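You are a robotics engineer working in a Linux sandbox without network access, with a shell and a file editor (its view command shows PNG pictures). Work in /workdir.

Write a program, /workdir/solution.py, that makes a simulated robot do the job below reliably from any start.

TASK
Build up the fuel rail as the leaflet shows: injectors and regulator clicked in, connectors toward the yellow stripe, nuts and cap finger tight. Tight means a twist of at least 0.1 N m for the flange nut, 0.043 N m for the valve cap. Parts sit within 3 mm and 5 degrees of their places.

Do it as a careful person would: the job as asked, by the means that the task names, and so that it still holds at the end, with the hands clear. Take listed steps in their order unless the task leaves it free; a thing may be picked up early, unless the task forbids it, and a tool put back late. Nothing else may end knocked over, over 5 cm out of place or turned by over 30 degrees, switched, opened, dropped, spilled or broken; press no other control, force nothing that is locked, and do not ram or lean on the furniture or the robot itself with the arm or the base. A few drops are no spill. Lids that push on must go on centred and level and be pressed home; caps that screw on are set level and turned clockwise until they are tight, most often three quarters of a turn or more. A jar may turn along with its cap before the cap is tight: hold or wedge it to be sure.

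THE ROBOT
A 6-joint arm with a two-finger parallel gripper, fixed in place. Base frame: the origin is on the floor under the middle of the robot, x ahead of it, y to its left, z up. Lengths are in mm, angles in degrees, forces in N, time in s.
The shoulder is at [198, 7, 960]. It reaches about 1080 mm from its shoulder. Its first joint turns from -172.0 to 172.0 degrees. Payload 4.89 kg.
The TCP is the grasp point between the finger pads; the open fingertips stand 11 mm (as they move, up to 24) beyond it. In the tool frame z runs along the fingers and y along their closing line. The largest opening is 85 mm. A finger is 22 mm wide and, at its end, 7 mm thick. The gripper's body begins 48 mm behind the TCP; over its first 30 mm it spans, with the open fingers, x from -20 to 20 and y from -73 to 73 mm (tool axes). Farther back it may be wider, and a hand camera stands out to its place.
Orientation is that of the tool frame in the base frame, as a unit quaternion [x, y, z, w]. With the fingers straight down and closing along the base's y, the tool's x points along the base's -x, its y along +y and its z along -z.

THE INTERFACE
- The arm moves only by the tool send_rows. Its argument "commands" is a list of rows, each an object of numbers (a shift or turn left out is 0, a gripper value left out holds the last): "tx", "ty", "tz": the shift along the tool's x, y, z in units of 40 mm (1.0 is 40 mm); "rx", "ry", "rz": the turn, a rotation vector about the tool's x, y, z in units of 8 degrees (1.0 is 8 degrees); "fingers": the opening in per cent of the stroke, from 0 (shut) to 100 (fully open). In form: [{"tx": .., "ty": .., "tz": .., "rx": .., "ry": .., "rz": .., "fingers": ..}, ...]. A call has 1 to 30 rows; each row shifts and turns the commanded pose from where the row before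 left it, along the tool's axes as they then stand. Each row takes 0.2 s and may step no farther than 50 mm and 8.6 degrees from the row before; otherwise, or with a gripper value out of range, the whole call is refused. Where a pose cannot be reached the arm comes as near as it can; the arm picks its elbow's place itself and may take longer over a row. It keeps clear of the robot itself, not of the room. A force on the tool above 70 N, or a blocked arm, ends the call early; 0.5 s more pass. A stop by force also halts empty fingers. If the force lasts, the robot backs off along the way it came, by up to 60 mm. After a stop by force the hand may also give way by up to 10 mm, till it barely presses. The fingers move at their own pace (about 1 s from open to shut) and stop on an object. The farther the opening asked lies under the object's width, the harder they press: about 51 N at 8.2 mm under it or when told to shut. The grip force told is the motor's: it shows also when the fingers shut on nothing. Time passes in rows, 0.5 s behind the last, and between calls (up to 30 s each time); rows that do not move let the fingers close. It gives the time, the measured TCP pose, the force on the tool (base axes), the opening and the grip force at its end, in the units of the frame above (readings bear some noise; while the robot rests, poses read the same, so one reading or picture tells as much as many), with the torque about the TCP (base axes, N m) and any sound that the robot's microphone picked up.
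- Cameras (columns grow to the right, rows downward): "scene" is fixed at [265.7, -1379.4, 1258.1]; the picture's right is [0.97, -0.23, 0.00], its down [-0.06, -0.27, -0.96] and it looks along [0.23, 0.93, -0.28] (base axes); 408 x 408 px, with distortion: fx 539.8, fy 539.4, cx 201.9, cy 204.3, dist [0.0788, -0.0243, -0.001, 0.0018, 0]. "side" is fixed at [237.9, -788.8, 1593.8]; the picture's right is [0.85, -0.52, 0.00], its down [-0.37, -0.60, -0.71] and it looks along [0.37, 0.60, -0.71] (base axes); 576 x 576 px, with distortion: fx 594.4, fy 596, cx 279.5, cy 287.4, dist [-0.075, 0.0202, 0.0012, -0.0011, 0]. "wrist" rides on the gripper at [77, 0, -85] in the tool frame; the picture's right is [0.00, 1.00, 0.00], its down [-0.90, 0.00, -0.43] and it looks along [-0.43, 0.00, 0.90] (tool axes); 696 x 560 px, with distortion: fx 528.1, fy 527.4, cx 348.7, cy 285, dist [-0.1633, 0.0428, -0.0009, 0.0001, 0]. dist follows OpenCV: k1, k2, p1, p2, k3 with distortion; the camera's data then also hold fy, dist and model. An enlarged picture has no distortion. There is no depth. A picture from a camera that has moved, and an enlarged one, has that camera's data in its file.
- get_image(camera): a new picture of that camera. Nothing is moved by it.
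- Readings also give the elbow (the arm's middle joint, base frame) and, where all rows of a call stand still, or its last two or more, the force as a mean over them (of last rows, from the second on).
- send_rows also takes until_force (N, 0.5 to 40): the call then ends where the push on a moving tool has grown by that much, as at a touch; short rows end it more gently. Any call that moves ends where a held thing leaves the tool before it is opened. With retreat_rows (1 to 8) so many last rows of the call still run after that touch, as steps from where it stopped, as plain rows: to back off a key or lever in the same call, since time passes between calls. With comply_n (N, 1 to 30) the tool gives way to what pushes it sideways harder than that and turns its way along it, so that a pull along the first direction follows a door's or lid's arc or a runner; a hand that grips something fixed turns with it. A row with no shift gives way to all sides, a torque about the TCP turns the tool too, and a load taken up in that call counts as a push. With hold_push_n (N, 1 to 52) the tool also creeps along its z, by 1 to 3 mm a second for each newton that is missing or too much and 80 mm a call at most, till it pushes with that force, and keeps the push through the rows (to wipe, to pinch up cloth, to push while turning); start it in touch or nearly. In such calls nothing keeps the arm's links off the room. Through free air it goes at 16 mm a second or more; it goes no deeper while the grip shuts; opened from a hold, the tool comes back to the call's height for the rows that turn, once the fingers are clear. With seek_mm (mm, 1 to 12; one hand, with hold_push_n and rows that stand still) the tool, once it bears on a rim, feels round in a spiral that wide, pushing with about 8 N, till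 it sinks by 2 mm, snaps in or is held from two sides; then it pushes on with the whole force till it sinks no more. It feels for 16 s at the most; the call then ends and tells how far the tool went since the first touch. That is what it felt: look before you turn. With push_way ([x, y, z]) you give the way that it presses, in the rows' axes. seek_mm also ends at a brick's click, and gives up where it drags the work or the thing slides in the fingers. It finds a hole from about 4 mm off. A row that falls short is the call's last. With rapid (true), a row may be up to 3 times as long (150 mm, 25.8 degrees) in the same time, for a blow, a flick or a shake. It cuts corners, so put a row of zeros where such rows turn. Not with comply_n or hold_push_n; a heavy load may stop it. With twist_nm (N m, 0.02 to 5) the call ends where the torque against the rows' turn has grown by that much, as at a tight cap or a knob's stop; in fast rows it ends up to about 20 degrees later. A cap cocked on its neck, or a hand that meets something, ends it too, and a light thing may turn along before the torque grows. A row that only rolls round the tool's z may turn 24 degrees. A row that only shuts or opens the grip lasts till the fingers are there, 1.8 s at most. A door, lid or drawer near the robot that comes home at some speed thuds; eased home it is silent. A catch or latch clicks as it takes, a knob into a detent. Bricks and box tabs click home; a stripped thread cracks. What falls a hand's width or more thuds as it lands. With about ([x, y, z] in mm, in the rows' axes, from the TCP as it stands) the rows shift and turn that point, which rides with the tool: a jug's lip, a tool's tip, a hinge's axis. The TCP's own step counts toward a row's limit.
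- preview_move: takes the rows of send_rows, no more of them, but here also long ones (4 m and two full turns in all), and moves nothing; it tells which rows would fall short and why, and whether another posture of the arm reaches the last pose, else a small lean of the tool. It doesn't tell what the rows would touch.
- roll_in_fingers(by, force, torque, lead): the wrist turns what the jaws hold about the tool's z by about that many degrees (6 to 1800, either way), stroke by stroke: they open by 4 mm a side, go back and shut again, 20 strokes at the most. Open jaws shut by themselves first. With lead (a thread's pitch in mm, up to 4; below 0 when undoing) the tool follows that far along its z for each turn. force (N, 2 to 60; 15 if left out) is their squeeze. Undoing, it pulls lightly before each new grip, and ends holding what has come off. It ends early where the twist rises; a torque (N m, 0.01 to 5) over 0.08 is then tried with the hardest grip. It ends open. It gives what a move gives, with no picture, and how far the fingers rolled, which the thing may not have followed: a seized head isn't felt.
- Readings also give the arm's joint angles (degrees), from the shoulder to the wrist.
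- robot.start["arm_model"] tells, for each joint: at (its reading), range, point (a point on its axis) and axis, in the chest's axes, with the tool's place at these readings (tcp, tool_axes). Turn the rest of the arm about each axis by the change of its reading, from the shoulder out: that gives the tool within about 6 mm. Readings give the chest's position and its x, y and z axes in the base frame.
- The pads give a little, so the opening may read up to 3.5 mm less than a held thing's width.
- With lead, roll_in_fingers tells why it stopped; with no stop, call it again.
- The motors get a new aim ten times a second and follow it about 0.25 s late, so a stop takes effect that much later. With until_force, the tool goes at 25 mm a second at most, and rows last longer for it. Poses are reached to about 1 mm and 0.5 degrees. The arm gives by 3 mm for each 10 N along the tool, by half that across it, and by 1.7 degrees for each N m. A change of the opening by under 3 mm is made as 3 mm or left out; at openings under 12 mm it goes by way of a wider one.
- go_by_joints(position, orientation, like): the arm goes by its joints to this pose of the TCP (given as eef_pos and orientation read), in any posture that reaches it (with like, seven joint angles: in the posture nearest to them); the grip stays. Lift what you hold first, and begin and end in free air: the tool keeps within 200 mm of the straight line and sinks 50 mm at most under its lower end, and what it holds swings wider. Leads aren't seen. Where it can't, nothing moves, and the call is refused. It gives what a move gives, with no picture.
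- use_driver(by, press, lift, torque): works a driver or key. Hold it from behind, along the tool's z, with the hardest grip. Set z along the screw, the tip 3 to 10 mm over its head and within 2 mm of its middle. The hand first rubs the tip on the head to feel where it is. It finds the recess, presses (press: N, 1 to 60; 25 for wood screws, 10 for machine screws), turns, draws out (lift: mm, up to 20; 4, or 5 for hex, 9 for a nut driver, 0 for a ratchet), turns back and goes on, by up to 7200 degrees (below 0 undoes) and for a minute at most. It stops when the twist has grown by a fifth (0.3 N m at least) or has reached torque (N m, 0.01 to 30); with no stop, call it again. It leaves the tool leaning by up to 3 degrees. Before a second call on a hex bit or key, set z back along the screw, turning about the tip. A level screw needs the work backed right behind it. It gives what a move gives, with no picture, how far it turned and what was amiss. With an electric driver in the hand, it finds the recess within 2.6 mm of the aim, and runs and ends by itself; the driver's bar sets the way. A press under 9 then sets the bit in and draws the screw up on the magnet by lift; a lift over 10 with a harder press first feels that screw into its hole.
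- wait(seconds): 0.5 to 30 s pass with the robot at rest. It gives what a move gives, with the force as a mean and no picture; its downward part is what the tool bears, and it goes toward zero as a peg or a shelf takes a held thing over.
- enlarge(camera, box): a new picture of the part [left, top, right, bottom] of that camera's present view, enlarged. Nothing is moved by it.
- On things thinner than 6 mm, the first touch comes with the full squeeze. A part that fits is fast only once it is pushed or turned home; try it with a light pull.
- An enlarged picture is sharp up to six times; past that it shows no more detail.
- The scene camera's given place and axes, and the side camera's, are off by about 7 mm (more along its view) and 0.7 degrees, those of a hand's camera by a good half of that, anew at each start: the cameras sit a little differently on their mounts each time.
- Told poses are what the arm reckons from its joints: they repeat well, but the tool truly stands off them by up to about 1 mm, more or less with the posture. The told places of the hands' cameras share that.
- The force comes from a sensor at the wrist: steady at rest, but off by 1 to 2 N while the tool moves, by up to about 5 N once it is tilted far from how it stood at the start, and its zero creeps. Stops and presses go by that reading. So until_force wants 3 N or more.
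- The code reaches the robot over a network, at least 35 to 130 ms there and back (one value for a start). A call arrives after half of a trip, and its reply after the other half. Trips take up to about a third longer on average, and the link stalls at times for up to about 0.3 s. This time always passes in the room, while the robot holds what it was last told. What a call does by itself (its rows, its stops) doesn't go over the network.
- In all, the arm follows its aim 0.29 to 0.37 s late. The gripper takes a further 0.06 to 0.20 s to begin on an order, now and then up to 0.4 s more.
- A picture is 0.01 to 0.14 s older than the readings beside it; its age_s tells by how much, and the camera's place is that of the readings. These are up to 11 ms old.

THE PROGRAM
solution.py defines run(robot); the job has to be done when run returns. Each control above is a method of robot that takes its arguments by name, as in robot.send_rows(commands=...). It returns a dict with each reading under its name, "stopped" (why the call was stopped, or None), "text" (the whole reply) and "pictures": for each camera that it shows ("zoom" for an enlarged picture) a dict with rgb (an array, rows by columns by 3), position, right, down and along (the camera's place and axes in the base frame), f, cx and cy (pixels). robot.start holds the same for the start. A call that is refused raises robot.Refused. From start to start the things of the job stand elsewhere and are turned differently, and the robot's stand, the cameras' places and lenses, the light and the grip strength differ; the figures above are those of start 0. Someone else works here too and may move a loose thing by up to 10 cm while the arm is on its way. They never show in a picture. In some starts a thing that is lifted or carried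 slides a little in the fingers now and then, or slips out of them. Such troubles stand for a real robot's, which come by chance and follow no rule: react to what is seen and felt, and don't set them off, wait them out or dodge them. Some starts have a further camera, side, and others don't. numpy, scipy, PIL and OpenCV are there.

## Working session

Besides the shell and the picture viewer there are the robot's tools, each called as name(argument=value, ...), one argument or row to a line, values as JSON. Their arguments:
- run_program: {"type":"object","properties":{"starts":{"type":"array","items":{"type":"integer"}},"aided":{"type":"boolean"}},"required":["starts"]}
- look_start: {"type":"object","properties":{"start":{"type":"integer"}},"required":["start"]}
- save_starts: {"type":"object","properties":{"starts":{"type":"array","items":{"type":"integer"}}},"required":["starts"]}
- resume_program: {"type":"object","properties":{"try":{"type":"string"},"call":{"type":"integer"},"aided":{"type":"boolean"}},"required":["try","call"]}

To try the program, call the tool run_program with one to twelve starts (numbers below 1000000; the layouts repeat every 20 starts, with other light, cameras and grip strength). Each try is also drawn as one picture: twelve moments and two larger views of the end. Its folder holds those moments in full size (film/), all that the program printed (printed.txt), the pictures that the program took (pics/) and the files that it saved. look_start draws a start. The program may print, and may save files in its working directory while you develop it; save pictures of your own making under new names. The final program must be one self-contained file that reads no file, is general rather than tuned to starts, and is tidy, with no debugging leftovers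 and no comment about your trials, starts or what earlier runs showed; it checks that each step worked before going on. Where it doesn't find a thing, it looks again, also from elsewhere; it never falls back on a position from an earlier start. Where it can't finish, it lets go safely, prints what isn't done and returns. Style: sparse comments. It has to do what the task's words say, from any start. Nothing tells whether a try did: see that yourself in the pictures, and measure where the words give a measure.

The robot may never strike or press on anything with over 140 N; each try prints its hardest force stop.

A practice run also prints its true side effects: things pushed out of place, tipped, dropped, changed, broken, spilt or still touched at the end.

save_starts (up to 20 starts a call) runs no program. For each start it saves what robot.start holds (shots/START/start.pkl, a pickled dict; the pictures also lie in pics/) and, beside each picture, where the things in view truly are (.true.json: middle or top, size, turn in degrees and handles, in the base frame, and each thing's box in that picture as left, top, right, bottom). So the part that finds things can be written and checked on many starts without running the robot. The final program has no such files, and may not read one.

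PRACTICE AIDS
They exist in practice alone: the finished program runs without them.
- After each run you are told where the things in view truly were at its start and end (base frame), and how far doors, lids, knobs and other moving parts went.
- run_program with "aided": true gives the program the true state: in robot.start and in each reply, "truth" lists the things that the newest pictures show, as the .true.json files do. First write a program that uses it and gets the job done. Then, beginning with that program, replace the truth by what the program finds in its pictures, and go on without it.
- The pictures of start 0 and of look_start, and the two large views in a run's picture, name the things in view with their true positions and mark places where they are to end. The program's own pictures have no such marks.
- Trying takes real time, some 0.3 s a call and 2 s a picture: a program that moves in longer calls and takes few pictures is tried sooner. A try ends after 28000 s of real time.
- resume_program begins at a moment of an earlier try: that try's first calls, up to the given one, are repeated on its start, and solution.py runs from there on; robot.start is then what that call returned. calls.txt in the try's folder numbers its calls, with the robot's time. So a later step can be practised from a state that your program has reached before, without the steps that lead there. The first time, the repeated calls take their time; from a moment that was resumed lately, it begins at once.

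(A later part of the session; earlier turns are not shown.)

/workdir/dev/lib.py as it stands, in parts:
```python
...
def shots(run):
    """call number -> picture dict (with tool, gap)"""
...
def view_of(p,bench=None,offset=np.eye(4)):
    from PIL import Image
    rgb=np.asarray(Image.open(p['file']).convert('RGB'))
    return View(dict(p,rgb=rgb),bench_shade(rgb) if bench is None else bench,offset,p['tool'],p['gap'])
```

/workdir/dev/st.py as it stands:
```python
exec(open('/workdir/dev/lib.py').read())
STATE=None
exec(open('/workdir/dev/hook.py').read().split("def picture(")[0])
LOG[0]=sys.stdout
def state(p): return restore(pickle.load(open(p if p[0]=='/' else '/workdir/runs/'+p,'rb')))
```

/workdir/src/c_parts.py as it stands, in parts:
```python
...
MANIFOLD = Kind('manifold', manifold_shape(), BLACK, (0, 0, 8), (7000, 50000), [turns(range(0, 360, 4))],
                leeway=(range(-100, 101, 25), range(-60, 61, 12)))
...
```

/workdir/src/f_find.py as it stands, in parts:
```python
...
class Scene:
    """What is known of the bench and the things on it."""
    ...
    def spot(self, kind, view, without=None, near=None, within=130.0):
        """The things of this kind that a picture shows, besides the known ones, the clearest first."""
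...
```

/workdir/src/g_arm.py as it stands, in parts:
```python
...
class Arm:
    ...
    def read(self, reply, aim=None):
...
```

run_program(
  starts=[1,3,8,10,11,12,13,14,15,16,17,18],
)

```text
start 1: the program ran to its end; ended at 1121 s after 392 calls; force stops 0; side effects: none; picture: runs/021_start1/film.png
truly, at the start (base frame, mm): fuel rail middle [728.0, 297.0, 763.0], turned 95.0 degrees; green injector middle [505.0, 216.0, 749.0], turned -135.0 degrees; green injector middle [742.0, 63.0, 749.0], turned -79.0 degrees; green injector middle [554.0, 420.0, 749.0], turned 81.0 degrees; green injector middle [464.0, 23.0, 749.0], turned 119.0 degrees; flange nut middle [518.0, -69.0, 745.0], turned 114.0 degrees; flange nut middle [438.0, -104.0, 745.0], turned 69.0 degrees; pressure regulator middle [765.0, -246.0, 758.0], turned 79.0 degrees; valve cap middle [726.0, -385.0, 748.0], turned 62.0 degrees
truly, at the end (base frame, mm): fuel rail middle [622.0, -10.0, 859.0], turned -90.0 degrees; green injector middle [603.0, 85.0, 812.0], turned -89.0 degrees; green injector middle [603.0, -55.0, 812.0], turned -92.0 degrees; green injector middle [603.0, -125.0, 812.0], turned -89.0 degrees; green injector middle [603.0, 15.0, 812.0], turned -89.0 degrees; flange nut middle [638.0, -90.0, 875.0], turned 106.0 degrees; flange nut middle [638.0, 50.0, 875.0], turned 75.0 degrees; pressure regulator middle [609.0, -145.0, 897.0], turned -117.0 degrees; valve cap middle [609.0, 105.0, 882.0], turned 104.0 degrees; leaflet middle [936.0, 111.0, 873.0], turned -100.0 degrees
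Setback: the flange nut is not where the fingers sought it.
Setback: the flange nut is not where it was.
The fuel rail is built up.
robot time 1120.5 calls 392

start 3: the program ran to its end; ended at 1098 s after 356 calls; force stops 0; side effects: none; picture: runs/021_start3/film.png
truly, at the start (base frame, mm): fuel rail middle [558.0, -255.0, 763.0], turned -37.0 degrees; green injector middle [590.0, -68.0, 749.0], turned -36.0 degrees; green injector middle [563.0, -422.0, 749.0], turned 77.0 degrees; green injector middle [706.0, -116.0, 750.0], turned 58.0 degrees; green injector middle [504.0, -525.0, 749.0], turned 149.0 degrees; flange nut middle [43.0, -713.0, 745.0], turned -18.0 degrees; flange nut middle [142.0, -654.0, 745.0], turned 34.0 degrees; pressure regulator middle [368.0, -346.0, 759.0], turned 138.0 degrees; valve cap middle [317.0, -398.0, 748.0], turned 30.0 degrees
truly, at the end (base frame, mm): fuel rail middle [433.0, -447.0, 859.0], turned -135.0 degrees; green injector middle [487.0, -367.0, 812.0], turned -134.0 degrees; green injector middle [437.0, -416.0, 812.0], turned -134.0 degrees; green injector middle [338.0, -515.0, 812.0], turned -136.0 degrees; green injector middle [388.0, -465.0, 812.0], turned -136.0 degrees; flange nut middle [486.0, -416.0, 875.0], turned -14.0 degrees; flange nut middle [387.0, -515.0, 875.0], turned 28.0 degrees; pressure regulator middle [328.0, -533.0, 897.0], turned 31.0 degrees; valve cap middle [505.0, -357.0, 882.0], turned 41.0 degrees; leaflet middle [588.0, -683.0, 873.0], turned -137.0 degrees
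The fuel rail is built up.
robot time 1098.0 calls 356

start 8: the program did not end by itself; ended at 2 s after 2 calls; force stops 0; side effects: none; picture: runs/021_start8/film.png
truly, at the start (base frame, mm): fuel rail middle [481.0, 32.0, 763.0], turned -79.0 degrees; green injector middle [612.0, 119.0, 752.0], turned 99.0 degrees; green injector middle [831.0, 281.0, 749.0], turned -81.0 degrees; green injector middle [731.0, 241.0, 749.0], turned 26.0 degrees; green injector middle [565.0, 371.0, 749.0], turned 58.0 degrees; flange nut middle [730.0, -127.0, 745.0], turned -102.0 degrees; flange nut middle [512.0, -436.0, 745.0], turned -128.0 degrees; pressure regulator middle [468.0, -212.0, 759.0], turned -7.0 degrees; valve cap middle [586.0, -322.0, 748.0], turned 109.0 degrees
truly, at the end (base frame, mm): fuel rail middle [481.0, 32.0, 763.0], turned -79.0 degrees; green injector middle [612.0, 119.0, 752.0], turned 99.0 degrees; green injector middle [831.0, 281.0, 749.0], turned -81.0 degrees; green injector middle [731.0, 241.0, 749.0], turned 26.0 degrees; green injector middle [565.0, 371.0, 749.0], turned 58.0 degrees; flange nut middle [730.0, -127.0, 745.0], turned -102.0 degrees; flange nut middle [512.0, -436.0, 745.0], turned -128.0 degrees; pressure regulator middle [468.0, -212.0, 759.0], turned -7.0 degrees; valve cap middle [586.0, -322.0, 748.0], turned 109.0 degrees

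start 10: the program ran to its end; ended at 1060 s after 356 calls; force stops 0; side effects: none; picture: runs/021_start10/film.png
truly, at the start (base frame, mm): fuel rail middle [413.0, 87.0, 763.0], turned 87.0 degrees; green injector middle [654.0, 250.0, 749.0], turned -177.0 degrees; green injector middle [523.0, 405.0, 749.0], turned -29.0 degrees; green injector middle [679.0, 49.0, 749.0], turned 150.0 degrees; green injector middle [490.0, -8.0, 755.0], turned -156.0 degrees; flange nut middle [700.0, -210.0, 745.0], turned -173.0 degrees; flange nut middle [554.0, -287.0, 745.0], turned 119.0 degrees; pressure regulator middle [420.0, -189.0, 758.0], turned 125.0 degrees; valve cap middle [448.0, -265.0, 748.0], turned -142.0 degrees; leaflet middle [846.0, -55.0, 873.0], turned -87.0 degrees
truly, at the end (base frame, mm): fuel rail middle [572.0, -60.0, 859.0], turned -90.0 degrees; green injector middle [553.0, 35.0, 812.0], turned -92.0 degrees; green injector middle [553.0, -105.0, 812.0], turned -89.0 degrees; green injector middle [553.0, -35.0, 812.0], turned -92.0 degrees; green injector middle [553.0, -175.0, 812.0], turned -91.0 degrees; flange nut middle [588.0, -140.0, 875.0], turned 164.0 degrees; flange nut middle [588.0, 0.0, 875.0], turned 135.0 degrees; pressure regulator middle [559.0, -195.0, 897.0], turned 150.0 degrees; valve cap middle [559.0, 55.0, 882.0], turned -125.0 degrees; leaflet middle [846.0, -55.0, 873.0], turned -87.0 degrees
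Setback: the regulator sits badly in the fingers.
The fuel rail is built up.
robot time 1060.3 calls 356

start 11: the program ran to its end; ended at 1083 s after 355 calls; force stops 0; side effects: none; picture: runs/021_start11/film.png
truly, at the start (base frame, mm): fuel rail middle [718.0, 144.0, 763.0], turned -89.0 degrees; green injector middle [538.0, -6.0, 752.0], turned 169.0 degrees; green injector middle [666.0, 369.0, 749.0], turned 169.0 degrees; green injector middle [630.0, 99.0, 749.0], turned -89.0 degrees; green injector middle [476.0, 238.0, 749.0], turned 85.0 degrees; flange nut middle [487.0, -203.0, 745.0], turned 153.0 degrees; flange nut middle [721.0, -234.0, 745.0], turned -130.0 degrees; pressure regulator middle [633.0, -440.0, 759.0], turned 162.0 degrees; valve cap middle [711.0, -449.0, 748.0], turned -49.0 degrees
truly, at the end (base frame, mm): fuel rail middle [622.0, -110.0, 859.0], turned -90.0 degrees; green injector middle [603.0, -85.0, 812.0], turned -92.0 degrees; green injector middle [603.0, -225.0, 812.0], turned -89.0 degrees; green injector middle [603.0, -15.0, 812.0], turned -88.0 degrees; green injector middle [603.0, -155.0, 812.0], turned -88.0 degrees; flange nut middle [638.0, -190.0, 875.0], turned 117.0 degrees; flange nut middle [638.0, -50.0, 875.0], turned -136.0 degrees; pressure regulator middle [609.0, -245.0, 897.0], turned 165.0 degrees; valve cap middle [609.0, 5.0, 882.0], turned -8.0 degrees; leaflet middle [877.0, -159.0, 873.0], turned -91.0 degrees
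The fuel rail is built up.
robot time 1083.3 calls 355

start 12: the program ran to its end; ended at 933 s after 486 calls; force stops 0; side effects: fr injector3 on the floor; picture: runs/021_start12/film.png
truly, at the start (base frame, mm): fuel rail middle [757.0, 81.0, 763.0], turned -1.0 degrees; green injector middle [978.0, 161.0, 749.0], turned -127.0 degrees; green injector middle [727.0, 278.0, 749.0], turned 66.0 degrees; green injector middle [937.0, 254.0, 749.0], turned 31.0 degrees; green injector middle [882.0, 1.0, 749.0], turned 83.0 degrees; flange nut middle [855.0, -151.0, 745.0], turned -154.0 degrees; flange nut middle [731.0, -409.0, 745.0], turned 36.0 degrees; pressure regulator middle [756.0, -472.0, 758.0], turned -30.0 degrees; valve cap middle [699.0, -567.0, 748.0], turned -89.0 degrees
truly, at the end (base frame, mm): fuel rail middle [757.0, 81.0, 763.0], turned -1.0 degrees; green injector middle [753.0, -65.0, 812.0], turned -93.0 degrees; green injector middle [753.0, -135.0, 812.0], turned -93.0 degrees; green injector middle [753.0, -205.0, 812.0], turned -88.0 degrees; green injector middle [587.0, -198.0, 9.0], turned -60.0 degrees; flange nut middle [855.0, -151.0, 745.0], turned -154.0 degrees; flange nut middle [731.0, -409.0, 745.0], turned 36.0 degrees; pressure regulator middle [756.0, -472.0, 758.0], turned -30.0 degrees; valve cap middle [699.0, -567.0, 748.0], turned -89.0 degrees; leaflet middle [1066.0, -174.0, 873.0], turned -99.0 degrees
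Setback: the injector is not in the fingers.
Setback: the injector is not in the fingers.
Setback: the injector is not in the fingers.
Setback: a injector is not to be found.
Setback: a injector is not to be found.
Setback: a injector is not to be found.
Setback: a injector is not to be found.
Setback: a injector is not to be found.
Setback: a injector is not to be found.
Setback: a injector is not to be found.
Setback: a injector is not to be found.
Setback: a injector is not to be found.
Stopped: a injector is not to be found.
Not fitted: 1 x injector, 1 x rail, 2 x flange nut, 1 x regulator, 1 x valve cap
robot time 932.7 calls 486

start 13: the program ran to its end; ended at 1219 s after 393 calls; force stops 0; side effects: none; picture: runs/021_start13/film.png
truly, at the start (base frame, mm): fuel rail middle [643.0, 28.0, 763.0], turned 1.0 degrees; green injector middle [609.0, -82.0, 757.0], turned -12.0 degrees; green injector middle [508.0, -60.0, 749.0], turned 178.0 degrees; green injector middle [770.0, -80.0, 749.0], turned -142.0 degrees; green injector middle [876.0, 107.0, 749.0], turned -165.0 degrees; flange nut middle [804.0, -483.0, 745.0], turned -101.0 degrees; flange nut middle [605.0, -526.0, 745.0], turned -161.0 degrees; pressure regulator middle [768.0, -282.0, 758.0], turned -107.0 degrees; valve cap middle [846.0, -519.0, 748.0], turned 88.0 degrees
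truly, at the end (base frame, mm): fuel rail middle [672.0, -210.0, 859.0], turned -90.0 degrees; green injector middle [653.0, -325.0, 812.0], turned -88.0 degrees; green injector middle [653.0, -255.0, 812.0], turned -92.0 degrees; green injector middle [653.0, -185.0, 812.0], turned -91.0 degrees; green injector middle [653.0, -115.0, 812.0], turned -92.0 degrees; flange nut middle [688.0, -290.0, 875.0], turned -107.0 degrees; flange nut middle [688.0, -150.0, 875.0], turned -134.0 degrees; pressure regulator middle [659.0, -345.0, 897.0], turned -119.0 degrees; valve cap middle [659.0, -95.0, 882.0], turned -128.0 degrees; leaflet middle [987.0, -210.0, 873.0], turned -100.0 degrees
Setback: there is no free way for the arm.
The fuel rail is built up.
robot time 1219.1 calls 393

start 14: the program ran to its end; ended at 1089 s after 351 calls; force stops 0; side effects: none; picture: runs/021_start14/film.png
truly, at the start (base frame, mm): fuel rail middle [608.0, -471.0, 763.0], turned -127.0 degrees; green injector middle [604.0, -274.0, 749.0], turned -86.0 degrees; green injector middle [508.0, -178.0, 749.0], turned 73.0 degrees; green injector middle [336.0, -688.0, 749.0], turned 122.0 degrees; green injector middle [418.0, -485.0, 757.0], turned 15.0 degrees; flange nut middle [74.0, -594.0, 745.0], turned 178.0 degrees; flange nut middle [42.0, -757.0, 745.0], turned 34.0 degrees; pressure regulator middle [6.0, -804.0, 758.0], turned -171.0 degrees; valve cap middle [143.0, -589.0, 748.0], turned -21.0 degrees
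truly, at the end (base frame, mm): fuel rail middle [291.0, -588.0, 859.0], turned -135.0 degrees; green injector middle [345.0, -508.0, 812.0], turned -134.0 degrees; green injector middle [197.0, -657.0, 812.0], turned -133.0 degrees; green injector middle [246.0, -607.0, 812.0], turned -134.0 degrees; green injector middle [296.0, -557.0, 812.0], turned -134.0 degrees; flange nut middle [345.0, -557.0, 875.0], turned 178.0 degrees; flange nut middle [246.0, -656.0, 875.0], turned 13.0 degrees; pressure regulator middle [187.0, -675.0, 897.0], turned -163.0 degrees; valve cap middle [364.0, -498.0, 882.0], turned 3.0 degrees; leaflet middle [479.0, -838.0, 873.0], turned -137.0 degrees
The fuel rail is built up.
robot time 1089.4 calls 351

start 15: the program ran to its end; ended at 1157 s after 413 calls; force stops 0; side effects: none; picture: runs/021_start15/film.png
truly, at the start (base frame, mm): fuel rail middle [695.0, 136.0, 763.0], turned 152.0 degrees; green injector middle [693.0, 322.0, 749.0], turned -41.0 degrees; green injector middle [659.0, 265.0, 749.0], turned -99.0 degrees; green injector middle [475.0, 350.0, 749.0], turned -131.0 degrees; green injector middle [592.0, 519.0, 749.0], turned 136.0 degrees; flange nut middle [718.0, -89.0, 745.0], turned -130.0 degrees; flange nut middle [533.0, -444.0, 745.0], turned 69.0 degrees; pressure regulator middle [483.0, -383.0, 759.0], turned -39.0 degrees; valve cap middle [614.0, -414.0, 748.0], turned -19.0 degrees
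truly, at the end (base frame, mm): fuel rail middle [622.0, -10.0, 859.0], turned -90.0 degrees; green injector middle [603.0, -55.0, 812.0], turned -92.0 degrees; green injector middle [603.0, 85.0, 812.0], turned -92.0 degrees; green injector middle [603.0, 15.0, 812.0], turned -89.0 degrees; green injector middle [603.0, -125.0, 812.0], turned -92.0 degrees; flange nut middle [638.0, -90.0, 875.0], turned -165.0 degrees; flange nut middle [638.0, 50.0, 875.0], turned 105.0 degrees; pressure regulator middle [609.0, -145.0, 897.0], turned 10.0 degrees; valve cap middle [609.0, 105.0, 882.0], turned 39.0 degrees; leaflet middle [978.0, 51.0, 873.0], turned -88.0 degrees
Setback: the injector is not in the fingers.
The fuel rail is built up.
robot time 1156.8 calls 413

start 16: the program ran to its end; ended at 1023 s after 325 calls; force stops 0; side effects: none; picture: runs/021_start16/film.png
truly, at the start (base frame, mm): fuel rail middle [773.0, 377.0, 763.0], turned 10.0 degrees; green injector middle [602.0, 577.0, 749.0], turned 40.0 degrees; green injector middle [824.0, 239.0, 749.0], turned -146.0 degrees; green injector middle [646.0, 278.0, 757.0], turned 134.0 degrees; green injector middle [683.0, 196.0, 781.0], turned 75.0 degrees; flange nut middle [695.0, -227.0, 745.0], turned -34.0 degrees; flange nut middle [582.0, 75.0, 745.0], turned 150.0 degrees; pressure regulator middle [632.0, -55.0, 758.0], turned -12.0 degrees; valve cap middle [876.0, -212.0, 748.0], turned 60.0 degrees
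truly, at the end (base frame, mm): fuel rail middle [722.0, 140.0, 859.0], turned -90.0 degrees; green injector middle [703.0, 235.0, 812.0], turned -89.0 degrees; green injector middle [703.0, 165.0, 812.0], turned -91.0 degrees; green injector middle [703.0, 25.0, 812.0], turned -88.0 degrees; green injector middle [703.0, 95.0, 812.0], turned -89.0 degrees; flange nut middle [738.0, 200.0, 875.0], turned -11.0 degrees; flange nut middle [738.0, 60.0, 875.0], turned 133.0 degrees; pressure regulator middle [709.0, 5.0, 897.0], turned -120.0 degrees; valve cap middle [709.0, 255.0, 882.0], turned 109.0 degrees
The fuel rail is built up.
robot time 1023.5 calls 325

start 17: the program did not end by itself; ended at 2 s after 2 calls; force stops 0; side effects: none; picture: runs/021_start17/film.png
truly, at the start (base frame, mm): fuel rail middle [897.0, 33.0, 763.0], turned -178.0 degrees; green injector middle [834.0, -87.0, 752.0], turned -2.0 degrees; green injector middle [686.0, -148.0, 754.0], turned 154.0 degrees; green injector middle [880.0, 113.0, 749.0], turned -22.0 degrees; green injector middle [917.0, -181.0, 749.0], turned 43.0 degrees; flange nut middle [933.0, -354.0, 745.0], turned 12.0 degrees; flange nut middle [675.0, -601.0, 745.0], turned -152.0 degrees; pressure regulator middle [660.0, -302.0, 758.0], turned 41.0 degrees; valve cap middle [870.0, -489.0, 748.0], turned 88.0 degrees
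truly, at the end (base frame, mm): fuel rail middle [897.0, 33.0, 763.0], turned -178.0 degrees; green injector middle [834.0, -87.0, 752.0], turned -2.0 degrees; green injector middle [686.0, -148.0, 754.0], turned 154.0 degrees; green injector middle [880.0, 113.0, 749.0], turned -22.0 degrees; green injector middle [917.0, -181.0, 749.0], turned 43.0 degrees; flange nut middle [933.0, -354.0, 745.0], turned 12.0 degrees; flange nut middle [675.0, -601.0, 745.0], turned -152.0 degrees; pressure regulator middle [660.0, -302.0, 758.0], turned 41.0 degrees; valve cap middle [870.0, -489.0, 748.0], turned 88.0 degrees

start 18: the program did not end by itself; ended at 2 s after 2 calls; force stops 0; side effects: none; picture: runs/021_start18/film.png
truly, at the start (base frame, mm): fuel rail middle [660.0, 118.0, 763.0], turned 0.0 degrees; green injector middle [867.0, 139.0, 749.0], turned 143.0 degrees; green injector middle [517.0, 209.0, 749.0], turned 54.0 degrees; green injector middle [696.0, 313.0, 749.0], turned -124.0 degrees; green injector middle [672.0, 47.0, 757.0], turned -138.0 degrees; flange nut middle [543.0, -230.0, 745.0], turned 82.0 degrees; flange nut middle [650.0, -463.0, 745.0], turned 16.0 degrees; pressure regulator middle [668.0, -552.0, 758.0], turned 167.0 degrees; valve cap middle [521.0, -281.0, 748.0], turned -107.0 degrees
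truly, at the end (base frame, mm): fuel rail middle [660.0, 118.0, 763.0], turned 0.0 degrees; green injector middle [867.0, 139.0, 749.0], turned 143.0 degrees; green injector middle [517.0, 209.0, 749.0], turned 54.0 degrees; green injector middle [696.0, 313.0, 749.0], turned -124.0 degrees; green injector middle [672.0, 47.0, 757.0], turned -138.0 degrees; flange nut middle [543.0, -230.0, 745.0], turned 82.0 degrees; flange nut middle [650.0, -463.0, 745.0], turned 16.0 degrees; pressure regulator middle [668.0, -552.0, 758.0], turned 167.0 degrees; valve cap middle [521.0, -281.0, 748.0], turned -107.0 degrees
```

```bash
cd /workdir; for s in 8 17 18; do echo == $s; ls runs/021_start$s; cat runs/021_start$s/log.txt runs/021_start$s/printed.txt runs/021_start$s/calls.txt | cut -c1-300; done; free -m; head -4 runs/020_start8/log.txt | cut -c1-200
```

```text
== 8
calls.txt
film
film.png
log.txt
pics
printed.txt
shots.pkl
solution.py
1 1.8 rows commands=5 -> [435.4, -95.3, 1222.5] F [-0.1, 0.0, -1.0] gap 85.1 0.1  | 
1 1.8 s send_rows
2 1.9 s get_image
== 17
calls.txt
film
film.png
log.txt
pics
printed.txt
shots.pkl
solution.py
1 2.0 rows commands=6 -> [419.1, -139.0, 1222.3] F [0.2, 1.0, 0.8] gap 85.1 0.1  | 
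1 2.0 s send_rows
2 2.1 s get_image
== 18
calls.txt
film
film.png
log.txt
pics
printed.txt
shots.pkl
solution.py
1 2.1 rows commands=7 -> [460.8, 34.7, 1221.5] F [-0.1, -0.2, -0.3] gap 85.1 0.1  | 
1 2.1 s send_rows
2 2.2 s get_image
               total        used        free      shared  buff/cache   available
Mem:            3984         336        3633          13         239        3648
Swap:              0           0           0
1 1.8 rows commands=5 -> [435.9, -94.8, 1222.8] F [0.1, -0.3, -0.8] gap 85.1 0.1  | 
3 6.0 rows commands=5 -> [550.2, -70.3, 1127.1] F [0.0, -0.5, -0.2] gap 85.1 0.1  | 
5 11.1 rows commands=14 -> [615.0, 51.3, 1131.0] F [0.6, -0.1, -1.6] gap 85.1 0.0  | 
7 14.8 rows commands=14 -> [585.1, -215.0, 1131.8] F [0.5, 0.4, -0.8] gap 85.1 0.0  | 
```

```bash
cd /workdir && python3 dev/sum.py 021_start12 | head -16 | cut -c1-250; python3 dev/sum.py 021_start1 021_start3 | grep -v "^survey" | grep "==\|!!\|loc\|hold\|host\|SEEK\|STOP\|bench" | cut -c1-220
```

```text
== 021_start12
survey scan(blo.94 reg.69 cap.75 nut.69) scan(rai.53 inj.73 inj.78 nut.72) scan(blo.89 rai.56 inj.8) scan(inj.76)
27 inj w34 32/60>bloc hold37(q0.59 [ 0  0 -1] [3 0 0]) left0.2/0.7
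44 inj w33 0/0>mani left0.1/0.2 ver(q0.71 z-0.1 r-2) press *
71 inj w34 13/13>bench STOP81:stopped in row 23: the held thing left the tool; the commanded pose is thud !!Trouble the injector is not in the fingers
82 inj w34 13/13>bench scan() scan() scan() scan() scan() scan() scan() scan() scan() scan() scan() STOP113:stopped in row 3: the held thing left the tool; the commanded pose is  !!Trouble the injector is not in the fingers
114 inj w21 9/9>bench scan(inj.72) scan() scan() scan() scan() scan() scan() scan() scan() scan() scan() hold150(q0.75 [0 1 1] [ 3 -1  1]) left0.1/-2.0
156 inj w34 32/60>bloc thud STOP164:heard: thud stopped in row 7: the held thing left the tool; the comman !!Trouble the injector is not in the fingers
165 inj w34 32/60>bloc scan() scan(inj.83) scan() scan() scan() scan() scan() scan() scan() scan() scan() loc195(q0.72 12mm 70d) hold205(q0.6 [ 0  0 -2] [ 4  0 -1]) left0.4/0.3
213 inj w33 0/0>mani left0.3/0.8 * ver(q0.71 z-0.8 r-2)
235 inj w34 13/13>bench hold246(q0.66 [ 0 -1  0] [-5  0  2]) left0.4/1.2
254 inj w34 32/60>bloc left0.3/-0.0
269 inj w33 0/0>mani left0.4/1.0 * ver(q0.73 z0.8 r1)
289  scan() scan() scan() scan() scan() scan() scan() scan() scan() scan() !!Trouble a injector is not to be found
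312  scan() scan() scan() scan() scan() scan() scan() scan() scan() scan() !!Trouble a injector is not to be found
332  scan() scan() scan() scan() scan() scan() scan() scan() scan() scan() !!Trouble a injector is not to be found
== 021_start17
== 021_start18
== 021_start12
27 inj w34 32/60>bloc hold37(q0.59 [ 0  0 -1] [3 0 0]) left0.2/0.7
71 inj w34 13/13>bench STOP81:stopped in row 23: the held thing left the tool; the commanded pose is thud !!Trouble the injector is not in the fingers
82 inj w34 13/13>bench scan() scan() scan() scan() scan() scan() scan() scan() scan() scan() scan() STOP113:stopped in row 3: the held thing left the tool; the commanded pose is  !!Trouble the injector is not in the fing
114 inj w21 9/9>bench scan(inj.72) scan() scan() scan() scan() scan() scan() scan() scan() scan() scan() hold150(q0.75 [0 1 1] [ 3 -1  1]) left0.1/-2.0
156 inj w34 32/60>bloc thud STOP164:heard: thud stopped in row 7: the held thing left the tool; the comman !!Trouble the injector is not in the fingers
165 inj w34 32/60>bloc scan() scan(inj.83) scan() scan() scan() scan() scan() scan() scan() scan() scan() loc195(q0.72 12mm 70d) hold205(q0.6 [ 0  0 -2] [ 4  0 -1]) left0.4/0.3
235 inj w34 13/13>bench hold246(q0.66 [ 0 -1  0] [-5  0  2]) left0.4/1.2
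254 inj w34 32/60>bloc left0.3/-0.0
289  scan() scan() scan() scan() scan() scan() scan() scan() scan() scan() !!Trouble a injector is not to be found
312  scan() scan() scan() scan() scan() scan() scan() scan() scan() scan() !!Trouble a injector is not to be found
332  scan() scan() scan() scan() scan() scan() scan() scan() scan() scan() !!Trouble a injector is not to be found
353  scan() scan() scan() scan() scan() scan() scan() scan() scan() scan() !!Trouble a injector is not to be found
376  scan() scan() scan() scan() scan() scan() scan() scan() scan() scan() !!Trouble a injector is not to be found
399  scan() scan() scan() scan() scan() scan() scan() scan() scan() scan() !!Trouble a injector is not to be found
419  scan() scan() scan() scan() scan() scan() scan() scan() scan() scan() !!Trouble a injector is not to be found
439  scan() scan() scan() scan() scan() scan() scan() scan() scan() scan() !!Trouble a injector is not to be found
461  scan() scan() scan() scan() scan() scan() scan() scan() scan() scan() !!Trouble a injector is not to be found
== 021_start16
26 inj w34 32/60>bloc left0.5/0.1
84 inj w34 32/60>bloc loc87(q0.76 11mm 63d) host97(q0.81 2.4) left0.3/0.0
124 inj w33 31/60>bloc loc127(q0.71 7mm 59d) hold136(q0.75 [-1  0  0] [-4  0 -2]) host139(q0.91 2.5) left0.0/0.2
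145 inj w33 0/0>mani hold153(q0.67 [0 0 3] [-1  0  2]) left0.5/1.1 * ver(q0.71 z0.6 r2)
164 rai w22 0/0>mani PUSH SEEK PUSH SEEK left1.2/1.9 ver(q0.44 z-0.8)
260 reg w37 33/60>bloc host270(q0.79 3.1) left0.5/-0.1
276 reg w37 0/0>rail host285(q0.43 0.6) left0.3/1.4 * ver(q0.64 z0.4)
== 021_start11
26 inj w34 32/60>bloc left0.2/-0.1
62 inj w14 32/60>bloc loc65(q0.67 3mm 13d) hold71(q0.45 [0 0 0] [0 2 0]) left0.6/-0.4
78 inj w33 0/0>mani hold87(q0.59 [-2  0  5] [ 0  1 -2]) left0.4/0.4 ver(q0.72 z0.4 r-1) press *
109 inj w34 32/60>bloc left0.3/-0.1
154 inj w34 32/60>bloc left0.2/-0.1
171 inj w33 0/0>mani hold180(q0.66 [1 0 3] [-1 -1  1]) left0.3/1.5 * ver(q0.74 z0.6 r1)
192 rai w22 0/0>mani hold201(q0.58 [ 0  0 -4] [ 0 -2  0]) PUSH SEEK hold212(q0.43 [0 0 4] [0 0 0]) left0.1/1.3 ver(q0.5 z-1.0)
225 nut w13 0/0>mani hold234(q0.45 [0 0 0] [0 0 0]) PUSH left0.2/7.5 ver(q0.84 z0.5) rolled 2177
290 reg w37 25/60>bloc left0.3/0.7
== 021_start14
25 inj w34 32/60>bloc hold35(q0.76 [ 0 -1  0] [ 3 -1  2]) left0.3/-0.1
61 inj w68 2/6>bench loc64(q0.75 11mm 103d) left0.3/-0.8
79 inj w34 32/60>bloc left0.3/-0.1
123 inj w34 32/60>bloc left0.4/-0.2
158 inj w34 32/60>bloc left0.6/-0.0
258 nut w13 0/0>mani loc260(q0.94 3mm 168d) PUSH left0.1/7.5 ver(q0.85 z0.2) rolled 2167
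292 reg w37 30/60>bloc left0.5/1.7
== 021_start10
25 inj w14 33/60>bloc hold34(q0.33 [ 0 -1  0] [ 1  0 -1]) left0.4/0.1
70 inj w34 32/60>bloc hold79(q0.6 [ 0 -2 -1] [ 5  1 -1]) left0.4/0.1
88 inj w33 0/0>mani hold96(q0.58 [-2  0  3] [ 1  0 -1]) left0.5/0.7 * ver(q0.7 z-0.4 r-1)
108 inj w34 32/60>bloc left1.0/-0.3
142 inj w33 1/16>bench left0.8/-1.4
161 inj w34 32/60>bloc hold169(q0.63 [ 0 -1 -2] [ 5  1 -2]) left0.8/-0.2
178 inj w33 0/0>mani hold186(q0.58 [-1  0  2] [ 1  1 -1]) left0.4/0.7 ver(q0.74 z0.4 r-0) press *
205 rai w22 0/0>mani loc208(q0.43 1mm 0d) left0.3/0.2 ver(q0.69 z0.8)
225 nut w13 0/0>mani hold234(q0.44 [0 1 0] [0 0 0]) PUSH left0.3/7.5 ver(q0.83 z0.9) rolled 2162
290 reg w37 33/60>bloc !!Trouble the regulator sits badly in the fingers
301 reg w37 0/0>rail hold316(q0.65 [1 0 4] [1 0 0]) left0.8/2.3 * ver(q0.66 z0.8)
== 021_start1
33 inj w34 32/60>bloc left0.1/-0.1
70 inj w34 32/60>bloc loc73(q0.81 14mm 70d) left0.3/-0.1
109 inj w34 2/2>bench left0.5/-0.5
125 inj w34 32/60>bloc left0.7/-0.1
160 inj w21 9/9>bench left0.0/-1.2
178 inj w34 32/60>bloc left0.2/-0.1
275 nut w13 0/0>mani !!Trouble the flange nut is not where the fingers sought it
282 nut w13 0/0>mani loc284(q0.0 0mm 0d) !!Trouble the flange nut is not where it was
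319 reg w37 30/60>bloc left0.5/0.4
== 021_start15
24 inj w14 33/60>bloc left0.5/-0.6
68 inj w34 32/60>bloc STOP75:stopped in row 3: the held thing left the tool; the commanded pose is  !!Trouble the injector is not in the fingers
76 inj w34 32/60>bloc scan(inj.79) scan(rai.66) left0.4/-0.2
97 inj w33 0/0>mani hold105(q0.65 [0 0 3] [0 0 1]) left0.2/1.3 ver(q0.77 z1.8 r1) press *
124 inj w68 6/6>bench left0.3/-0.1
145 inj w34 32/60>bloc hold157(q0.62 [0 0 0] [ 5 -1 -3]) left0.3/-0.4
193 inj w34 2/2>bench left0.7/-0.8
210 inj w34 32/60>bloc left0.3/0.2
226 inj w33 0/0>mani hold235(q0.56 [0 0 5] [ 0  0 -1]) left0.3/0.5 ver(q0.75 z0.7 r-1) press *
342 reg w37 30/60>bloc left0.3/0.6
358 reg w37 0/0>rail left0.3/1.0 ver(q0.63 z1.5) press * STOP385:stopped in row 2: the held thing left the tool; the commanded pose is 
== 021_start13
25 inj w34 32/60>bloc !!Trouble there is no free way for the arm
32 inj w34 32/60>bloc left0.5/-0.1
82 inj w34 32/60>bloc hold91(q0.59 [-1 -1  0] [ 3  0 -1]) left0.3/-0.3
125 inj w34 32/60>bloc left0.4/0.3
160 inj w21 3/6>bench hold172(q0.75 [-1  0  0] [-3  0 -1]) left0.4/-0.8
178 inj w34 32/60>bloc left0.1/0.0
274 nut w13 0/0>mani PUSH left0.7/7.3 STOP298:fingers rolled: 330.0 strokes: 5 stopped: it turns too hard, or the st ver(q0.9 z0.4) rolled 2157
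306 reg w37 33/60>bloc left0.6/1.3
342 cap w16 7/15>bench hold355(q0.48 [2 0 0] [ 0 12 -1]) hold357(q0.47 [0 0 0] [0 0 0]) left0.3/0.9
364 cap w16 0/0>rail PUSH SEEK left0.4/3.0 ver(q0.88 z0.5) rolled 1081
== 021_start3
24 inj w34 32/60>bloc left0.6/-0.3
59 inj w34 32/60>bloc left0.2/0.1
103 inj w34 32/60>bloc left0.6/0.1
148 inj w68 3/6>bench left0.8/-0.5
167 inj w34 32/60>bloc left0.4/-0.3
290 reg w37 30/60>bloc left0.7/1.9
```

```bash
cd /workdir && dmesg 2>/dev/null | tail -5; cat /sys/fs/cgroup/memory.events /sys/fs/cgroup/memory.max /sys/fs/cgroup/memory.peak 2>/dev/null; cat > /tmp/t.py <<'E'
import resource
exec(open('/workdir/dev/st.py').read())
print('import MB',resource.getrusage(0).ru_maxrss/1e3)
S=shots('021_start8'); v=view_of(S[2]); print('view MB',resource.getrusage(0).ru_maxrss/1e3)
import time; t=time.time(); f=Scene().spot(MANIFOLD,v); print([t.quality for t in f],'MB',resource.getrusage(0).ru_maxrss/1e3,time.time()-t)
E
python3 /tmp/t.py; sed -n '/^## checkpoint 71/,/^## checkpoint 82/p' runs/021_start12/log.txt | cut -c1-200; grep -m1 manifold runs/021_start12/log.txt
```

```text
import MB 117.208
view MB 142.784
[np.float64(0.34974798669996515), np.float64(0.0)] MB 968.288 2.1639058589935303
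## checkpoint 71
  plan injector w 34.1 at [ 4.42 17.52 36.25] leans 13 13 open 48.1 48.1 manifold [ 228.76 -147.7    12.03] 0.8s
  plan injector w 21 at [-0.   20.57 14.49] leans 16 16 open 26 35 manifold [-473.38 -148.94   12.03] 1.9s
  plan injector w 34.1 at [ 4.42 17.52 36.25] leans 13 13 open 48.1 48.1 manifold [-392.7  -103.76   12.03] 0.6s
  plan injector w 34.1 at [ 4.42 17.52 36.25] leans 13 13 open 48.1 48.1 manifold [ 228.76 -147.7    12.03] 0.8s
72 136.2 rows commands=7 -> [869.9, -27.0, 866.9] F [-1.8, -0.8, 1.3] gap 0.0 31.5  | 
  locate 73 injector q 0.79 moved [0.21 0.1  0.  ] [-0.04  0.24 -0.01] foot 737.6 tilt 92.0 3.6s
  plan injector w 34.1 at [ 4.42 17.52 36.25] leans 13 13 open 48.1 48.1 manifold [ 228.76 -147.7    12.03] 0.7s
74 142.1 rows commands=[48.1] -> [869.9, -27.0, 867.0] F [-1.4, -0.8, 1.5] gap 48.0 0.0  | 
75 144.4 rows commands=8 -> [871.0, -1.3, 832.6] F [-0.1, -1.0, 0.1] gap 48.0 0.1  | 
  locate 76 injector q 0.79 moved [-0.18 -0.06  0.  ] [-0.03  0.19 -0.01] foot 737.6 tilt 92.0 3.4s
  plan injector w 34.1 at [ 4.42 17.52 36.25] leans 13 13 open 48.1 48.1 manifold [ 228.76 -147.7    12.03] 0.7s
77 149.7 rows commands=2 -> [874.8, -0.1, 812.4] F [-0.9, -0.8, 0.5] gap 48.0 0.1  | 
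78 152.6 rows commands=4 until_force=8 -> [885.4, 3.0, 763.5] F [-0.1, -0.9, 0.6] gap 48.0 0.1  | 
79 153.9 rows commands=[0.0] -> [885.4, 3.0, 765.1] F [-0.7, -0.9, 2.8] gap 34.0 38.6  | 
80 155.2 rows commands=3 -> [885.6, 2.8, 804.0] F [0.0, -0.8, 0.1] gap 34.0 38.6  | 
81 160.3 rows commands=23 -> [647.7, -410.2, 779.4] F [0.3, -0.5, 0.0] gap 0.0 1.4 STOP | stopped in row 23: the held thing left the tool; the commanded pose is now the measured one
82 161.9 wait seconds=1.0 -> [647.9, -410.1, 779.5] F [0.5, -0.6, 0.0] gap 0.0 28.4  | heard: thud
#! Trouble the injector is not in the fingers
## checkpoint 82
   manifold [ 759.7 -170.   807.6] m [ 0.  0. 70.] tilt 0.0 q 0.65 
```

```bash
cd /workdir && sed -n '/^## checkpoint 164/,/^## checkpoint 2[0-9][0-9]/p' runs/021_start16/log.txt | cut -c1-260 | sed -n '8,45p'; echo; sed -n '/^## checkpoint 192/,/^## checkpoint 225/p' runs/021_start11/log.txt | cut -c1-260| sed -n '8,45p'
```

```text
168 316.5 rows commands=3 -> [785.5, 365.9, 824.6] F [0.4, -1.1, 0.9] gap 36.1 0.1  | 
169 319.4 rows commands=4 until_force=8 -> [785.1, 365.7, 774.8] F [0.1, -0.2, 1.1] gap 36.1 0.1  | 
170 320.9 rows commands=[0.0] -> [785.1, 365.7, 774.9] F [-0.7, -0.3, 1.6] gap 22.1 50.9  | 
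171 322.1 rows commands=3 -> [785.1, 365.7, 814.5] F [-0.6, -0.7, -2.4] gap 22.1 50.3  | 
172 327.1 rows commands=21 -> [710.2, 129.4, 899.3] F [-0.3, -0.8, -1.9] gap 22.1 50.6  | 
  hold 173 q 0.51 shift [0.27 0.09 2.48] foot [-0.22  0.14  2.29] turn [ 0.   -1.06 -0.31]
  host 174 manifold q 0.76 [ 0.43 -0.    0.06  0.   -0.   -0.04] z 737.90
175 328.6 rows commands=2 -> [711.1, 128.6, 897.9] F [0.0, -0.6, -1.4] gap 22.1 50.9  | 
176 329.9 rows commands=3 -> [710.8, 128.8, 891.9] F [-2.6, 0.2, 3.5] gap 22.1 51.0  | 
  above [ 1.01 -0.37 18.42] lean 1.1
177 331.6 rows commands=3 until_force=8 -> [710.3, 128.8, 877.1] F [-0.3, 0.2, -1.3] gap 22.1 51.2 STOP | stopped in row 3: touch
178 333.9 rows commands=8 hold_push_n=12 -> [710.3, 128.8, 877.0] F [-3.3, -0.3, 8.7] gap 22.1 50.9  | 
179 338.8 rows commands=8 hold_push_n=12 seek_mm=3 -> [709.5, 130.4, 877.1] F [-0.6, -1.6, -1.5] gap 22.1 50.8 STOP | the tool went since the first touch: [-0.7, 1.4, -0.1] stopped in row 8: it sank and bears again, or is held from two sides; the commanded pos
180 340.4 wait seconds=1.0 -> [709.4, 130.4, 877.2] F [-1.0, -0.8, -1.9] gap 22.1 50.5  | 
181 341.6 rows commands=3 -> [710.1, 129.2, 902.7] F [-0.1, -1.4, -2.6] gap 22.1 50.9  | 
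  hold 182 q 0.62 shift [-0.28 -0.15  1.04] foot [-0.68 -0.14  0.86] turn [-0.   -1.01 -0.04]
  host 183 manifold q 0.82 [ 0.1   0.   -0.21  0.   -0.   -0.01] z 737.69
184 343.1 rows commands=2 -> [710.1, 129.5, 899.2] F [-0.6, -0.7, -2.0] gap 22.1 51.1  | 
185 344.4 rows commands=3 -> [709.7, 129.1, 891.9] F [-0.8, -0.6, -2.0] gap 22.1 51.0  | 
  above [-0.24  0.08 17.77] lean 2.1
186 346.1 rows commands=3 until_force=8 -> [710.3, 129.0, 876.9] F [-0.8, -0.1, -1.8] gap 22.1 51.4 STOP | stopped in row 3: touch
187 348.4 rows commands=8 hold_push_n=12 -> [710.2, 129.1, 876.8] F [-4.6, 0.0, 10.3] gap 22.1 50.0  | 
188 365.2 rows commands=8 hold_push_n=12 seek_mm=3 -> [708.7, 128.9, 876.0] F [11.3, 4.9, 2.3] gap 22.1 50.0  | the tool went since the first touch: [-1.4, -0.1, -0.6]
  left [-1.24 -0.12  1.87]
189 367.5 rows commands=8 hold_push_n=20 -> [708.6, 128.9, 875.8] F [4.7, 4.6, 18.0] gap 22.1 50.5  | 
190 368.6 rows commands=2 -> [708.6, 128.9, 875.8] F [8.4, 4.4, 5.6] gap 22.1 50.4  | 
191 369.7 rows commands=2 -> [708.6, 128.9, 875.9] F [9.8, 4.5, 1.7] gap 22.1 51.1  | 
192 370.7 rows commands=2 -> [708.7, 128.9, 876.0] F [10.9, 4.4, -0.6] gap 22.1 50.9  | 
193 372.4 rows commands=[36.0] -> [708.7, 129.0, 876.0] F [-0.8, 0.1, -0.5] gap 36.4 0.1  | 
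194 374.1 rows commands=5 -> [703.4, 125.4, 944.8] F [-0.5, -1.3, -0.3] gap 36.4 0.0  | 
  verify 195 rail q 0.44 [ 0.18  0.3  -0.82  0.48 -0.37 -0.33]
## checkpoint 195
  plan flange nut w 13 at [ 0.   -0.   27.49] leans 0 0 open 27 27 manifold [ 70.   28.  129.8] 0.1s
  plan flange nut w 13 at [ 0.   -0.   27.49] leans 0 0 open 27 27 manifold [ 70.   28.  129.8] 0.1s
196 375.5 rows commands=[27.0] -> [703.4, 125.4, 944.7] F [-0.3, -1.4, -0.2] gap 27.2 0.0  | 
197 377.4 rows commands=6 -> [582.5, 74.6, 834.8] F [-0.3, -0.4, 1.0] gap 27.2 0.1  | 
  locate 198 flange nut q 0.82 moved [-0.95 -0.4   0.  ] [0.   0.   1.07] foot 736.9 tilt 0.0 0.7s
  plan flange nut w 13 at [ 0.   -0.   27.49] leans 0 0 open 27 27 manifold [ 70.   28.  129.8] 0.1s

196 364.9 rows commands=3 -> [706.0, 134.5, 827.1] F [0.0, -0.5, 0.2] gap 36.0 0.1  | 
197 367.9 rows commands=4 until_force=8 -> [706.5, 134.4, 777.0] F [-0.6, -0.5, 0.0] gap 36.0 0.1  | 
198 369.3 rows commands=[0.0] -> [706.4, 134.4, 777.0] F [-0.9, -0.4, 0.0] gap 22.0 44.3  | 
199 370.6 rows commands=3 -> [705.7, 134.5, 817.5] F [-0.6, -0.7, -2.4] gap 22.0 43.4  | 
200 374.4 rows commands=14 -> [611.4, -120.0, 900.2] F [-0.3, -0.3, -2.5] gap 22.0 43.8  | 
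  hold 201 q 0.58 shift [-0.13 -0.35 -4.33] foot [-0.79 -0.33 -4.08] turn [-0.02 -1.59  0.07]
202 376.5 rows commands=2 -> [611.5, -119.5, 896.5] F [-0.5, -0.6, -2.4] gap 22.0 43.8  | 
  hold 203 q 0.50 shift [-0.22 -0.2   0.73] foot [-0.31 -0.15  0.74] turn [-0.   -0.09  0.25]
  host 204 manifold q 0.87 [-0.36 -0.07 -0.02  0.   -0.   -0.01] z 739.74
205 378.2 rows commands=2 -> [611.4, -119.6, 893.1] F [-0.7, -0.1, -2.4] gap 22.0 43.4  | 
206 379.6 rows commands=3 -> [611.4, -119.8, 886.3] F [-0.5, -0.3, -2.7] gap 22.0 43.6  | 
  above [ 0.54 -0.21 16.69] lean 1.5
207 381.3 rows commands=2 until_force=8 -> [610.8, -119.4, 872.7] F [-0.8, 0.3, -1.8] gap 22.0 44.0 STOP | stopped in row 2: touch
208 383.7 rows commands=8 hold_push_n=12 -> [610.8, -119.4, 872.5] F [-4.0, 1.7, 11.3] gap 22.0 44.0  | 
209 388.9 rows commands=8 hold_push_n=12 seek_mm=3 -> [610.1, -118.7, 872.5] F [-0.1, -0.6, -2.4] gap 22.0 44.1 STOP | the tool went since the first touch: [-0.7, 0.7, -0.1] stopped in row 8: it sank and bears again, or is held from two sides; the commanded po
210 390.4 wait seconds=1.0 -> [610.1, -119.1, 872.7] F [-0.6, -0.5, -2.5] gap 22.0 43.7  | 
211 391.8 rows commands=3 -> [611.1, -119.7, 898.4] F [-1.0, -0.2, -3.0] gap 22.0 43.7  | 
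  hold 212 q 0.43 shift [ 0.03 -0.13  4.07] foot [ 0.2  -0.2   4.04] turn [ 0.01  0.18 -0.41]
213 393.9 rows commands=2 -> [610.9, -119.6, 902.7] F [-0.3, -0.7, -2.8] gap 22.0 44.5  | 
  hold 214 q 0.54 shift [ 0.43 -0.07 -1.92] foot [ 0.84 -0.05 -2.1 ] turn [-0.    1.1   0.15]
  host 215 manifold q 0.87 [ 0.23  0.26  0.08  0.   -0.    0.04] z 739.82
216 395.7 rows commands=2 -> [610.9, -119.5, 896.9] F [-0.2, -0.7, -2.7] gap 22.0 43.4  | 
217 397.0 rows commands=3 -> [610.9, -119.6, 889.6] F [-0.9, 0.2, -2.0] gap 22.0 43.7  | 
  above [ 0.03 -0.05 17.98] lean 0.3
218 398.8 rows commands=3 until_force=8 -> [610.8, -119.4, 872.8] F [-1.0, -0.2, -2.3] gap 22.0 43.8 STOP | stopped in row 3: touch
219 400.4 wait seconds=1.0 -> [610.8, -119.5, 872.9] F [-1.2, -0.5, -2.8] gap 22.0 43.9  | 
  left [-0.07  0.05  1.28]
220 402.7 rows commands=8 hold_push_n=20 -> [610.8, -119.5, 872.6] F [-6.8, 1.8, 17.6] gap 22.0 43.5  | 
221 403.9 rows commands=2 -> [610.8, -119.5, 872.6] F [-3.2, 1.0, 4.6] gap 22.0 43.7  | 
222 405.1 rows commands=2 -> [610.8, -119.5, 872.7] F [-1.3, -0.7, 0.5] gap 22.0 44.3  | 
223 406.4 rows commands=[36.0] -> [611.1, -119.9, 871.6] F [-0.5, -0.2, -0.1] gap 36.4 0.1  | 
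224 408.3 rows commands=5 -> [610.5, -119.6, 941.8] F [-1.0, -0.3, -1.2] gap 36.4 0.1  | 
  verify 225 rail q 0.50 [ 0.01 -0.07 -1.01  0.52  0.85  0.25]
## checkpoint 225
```

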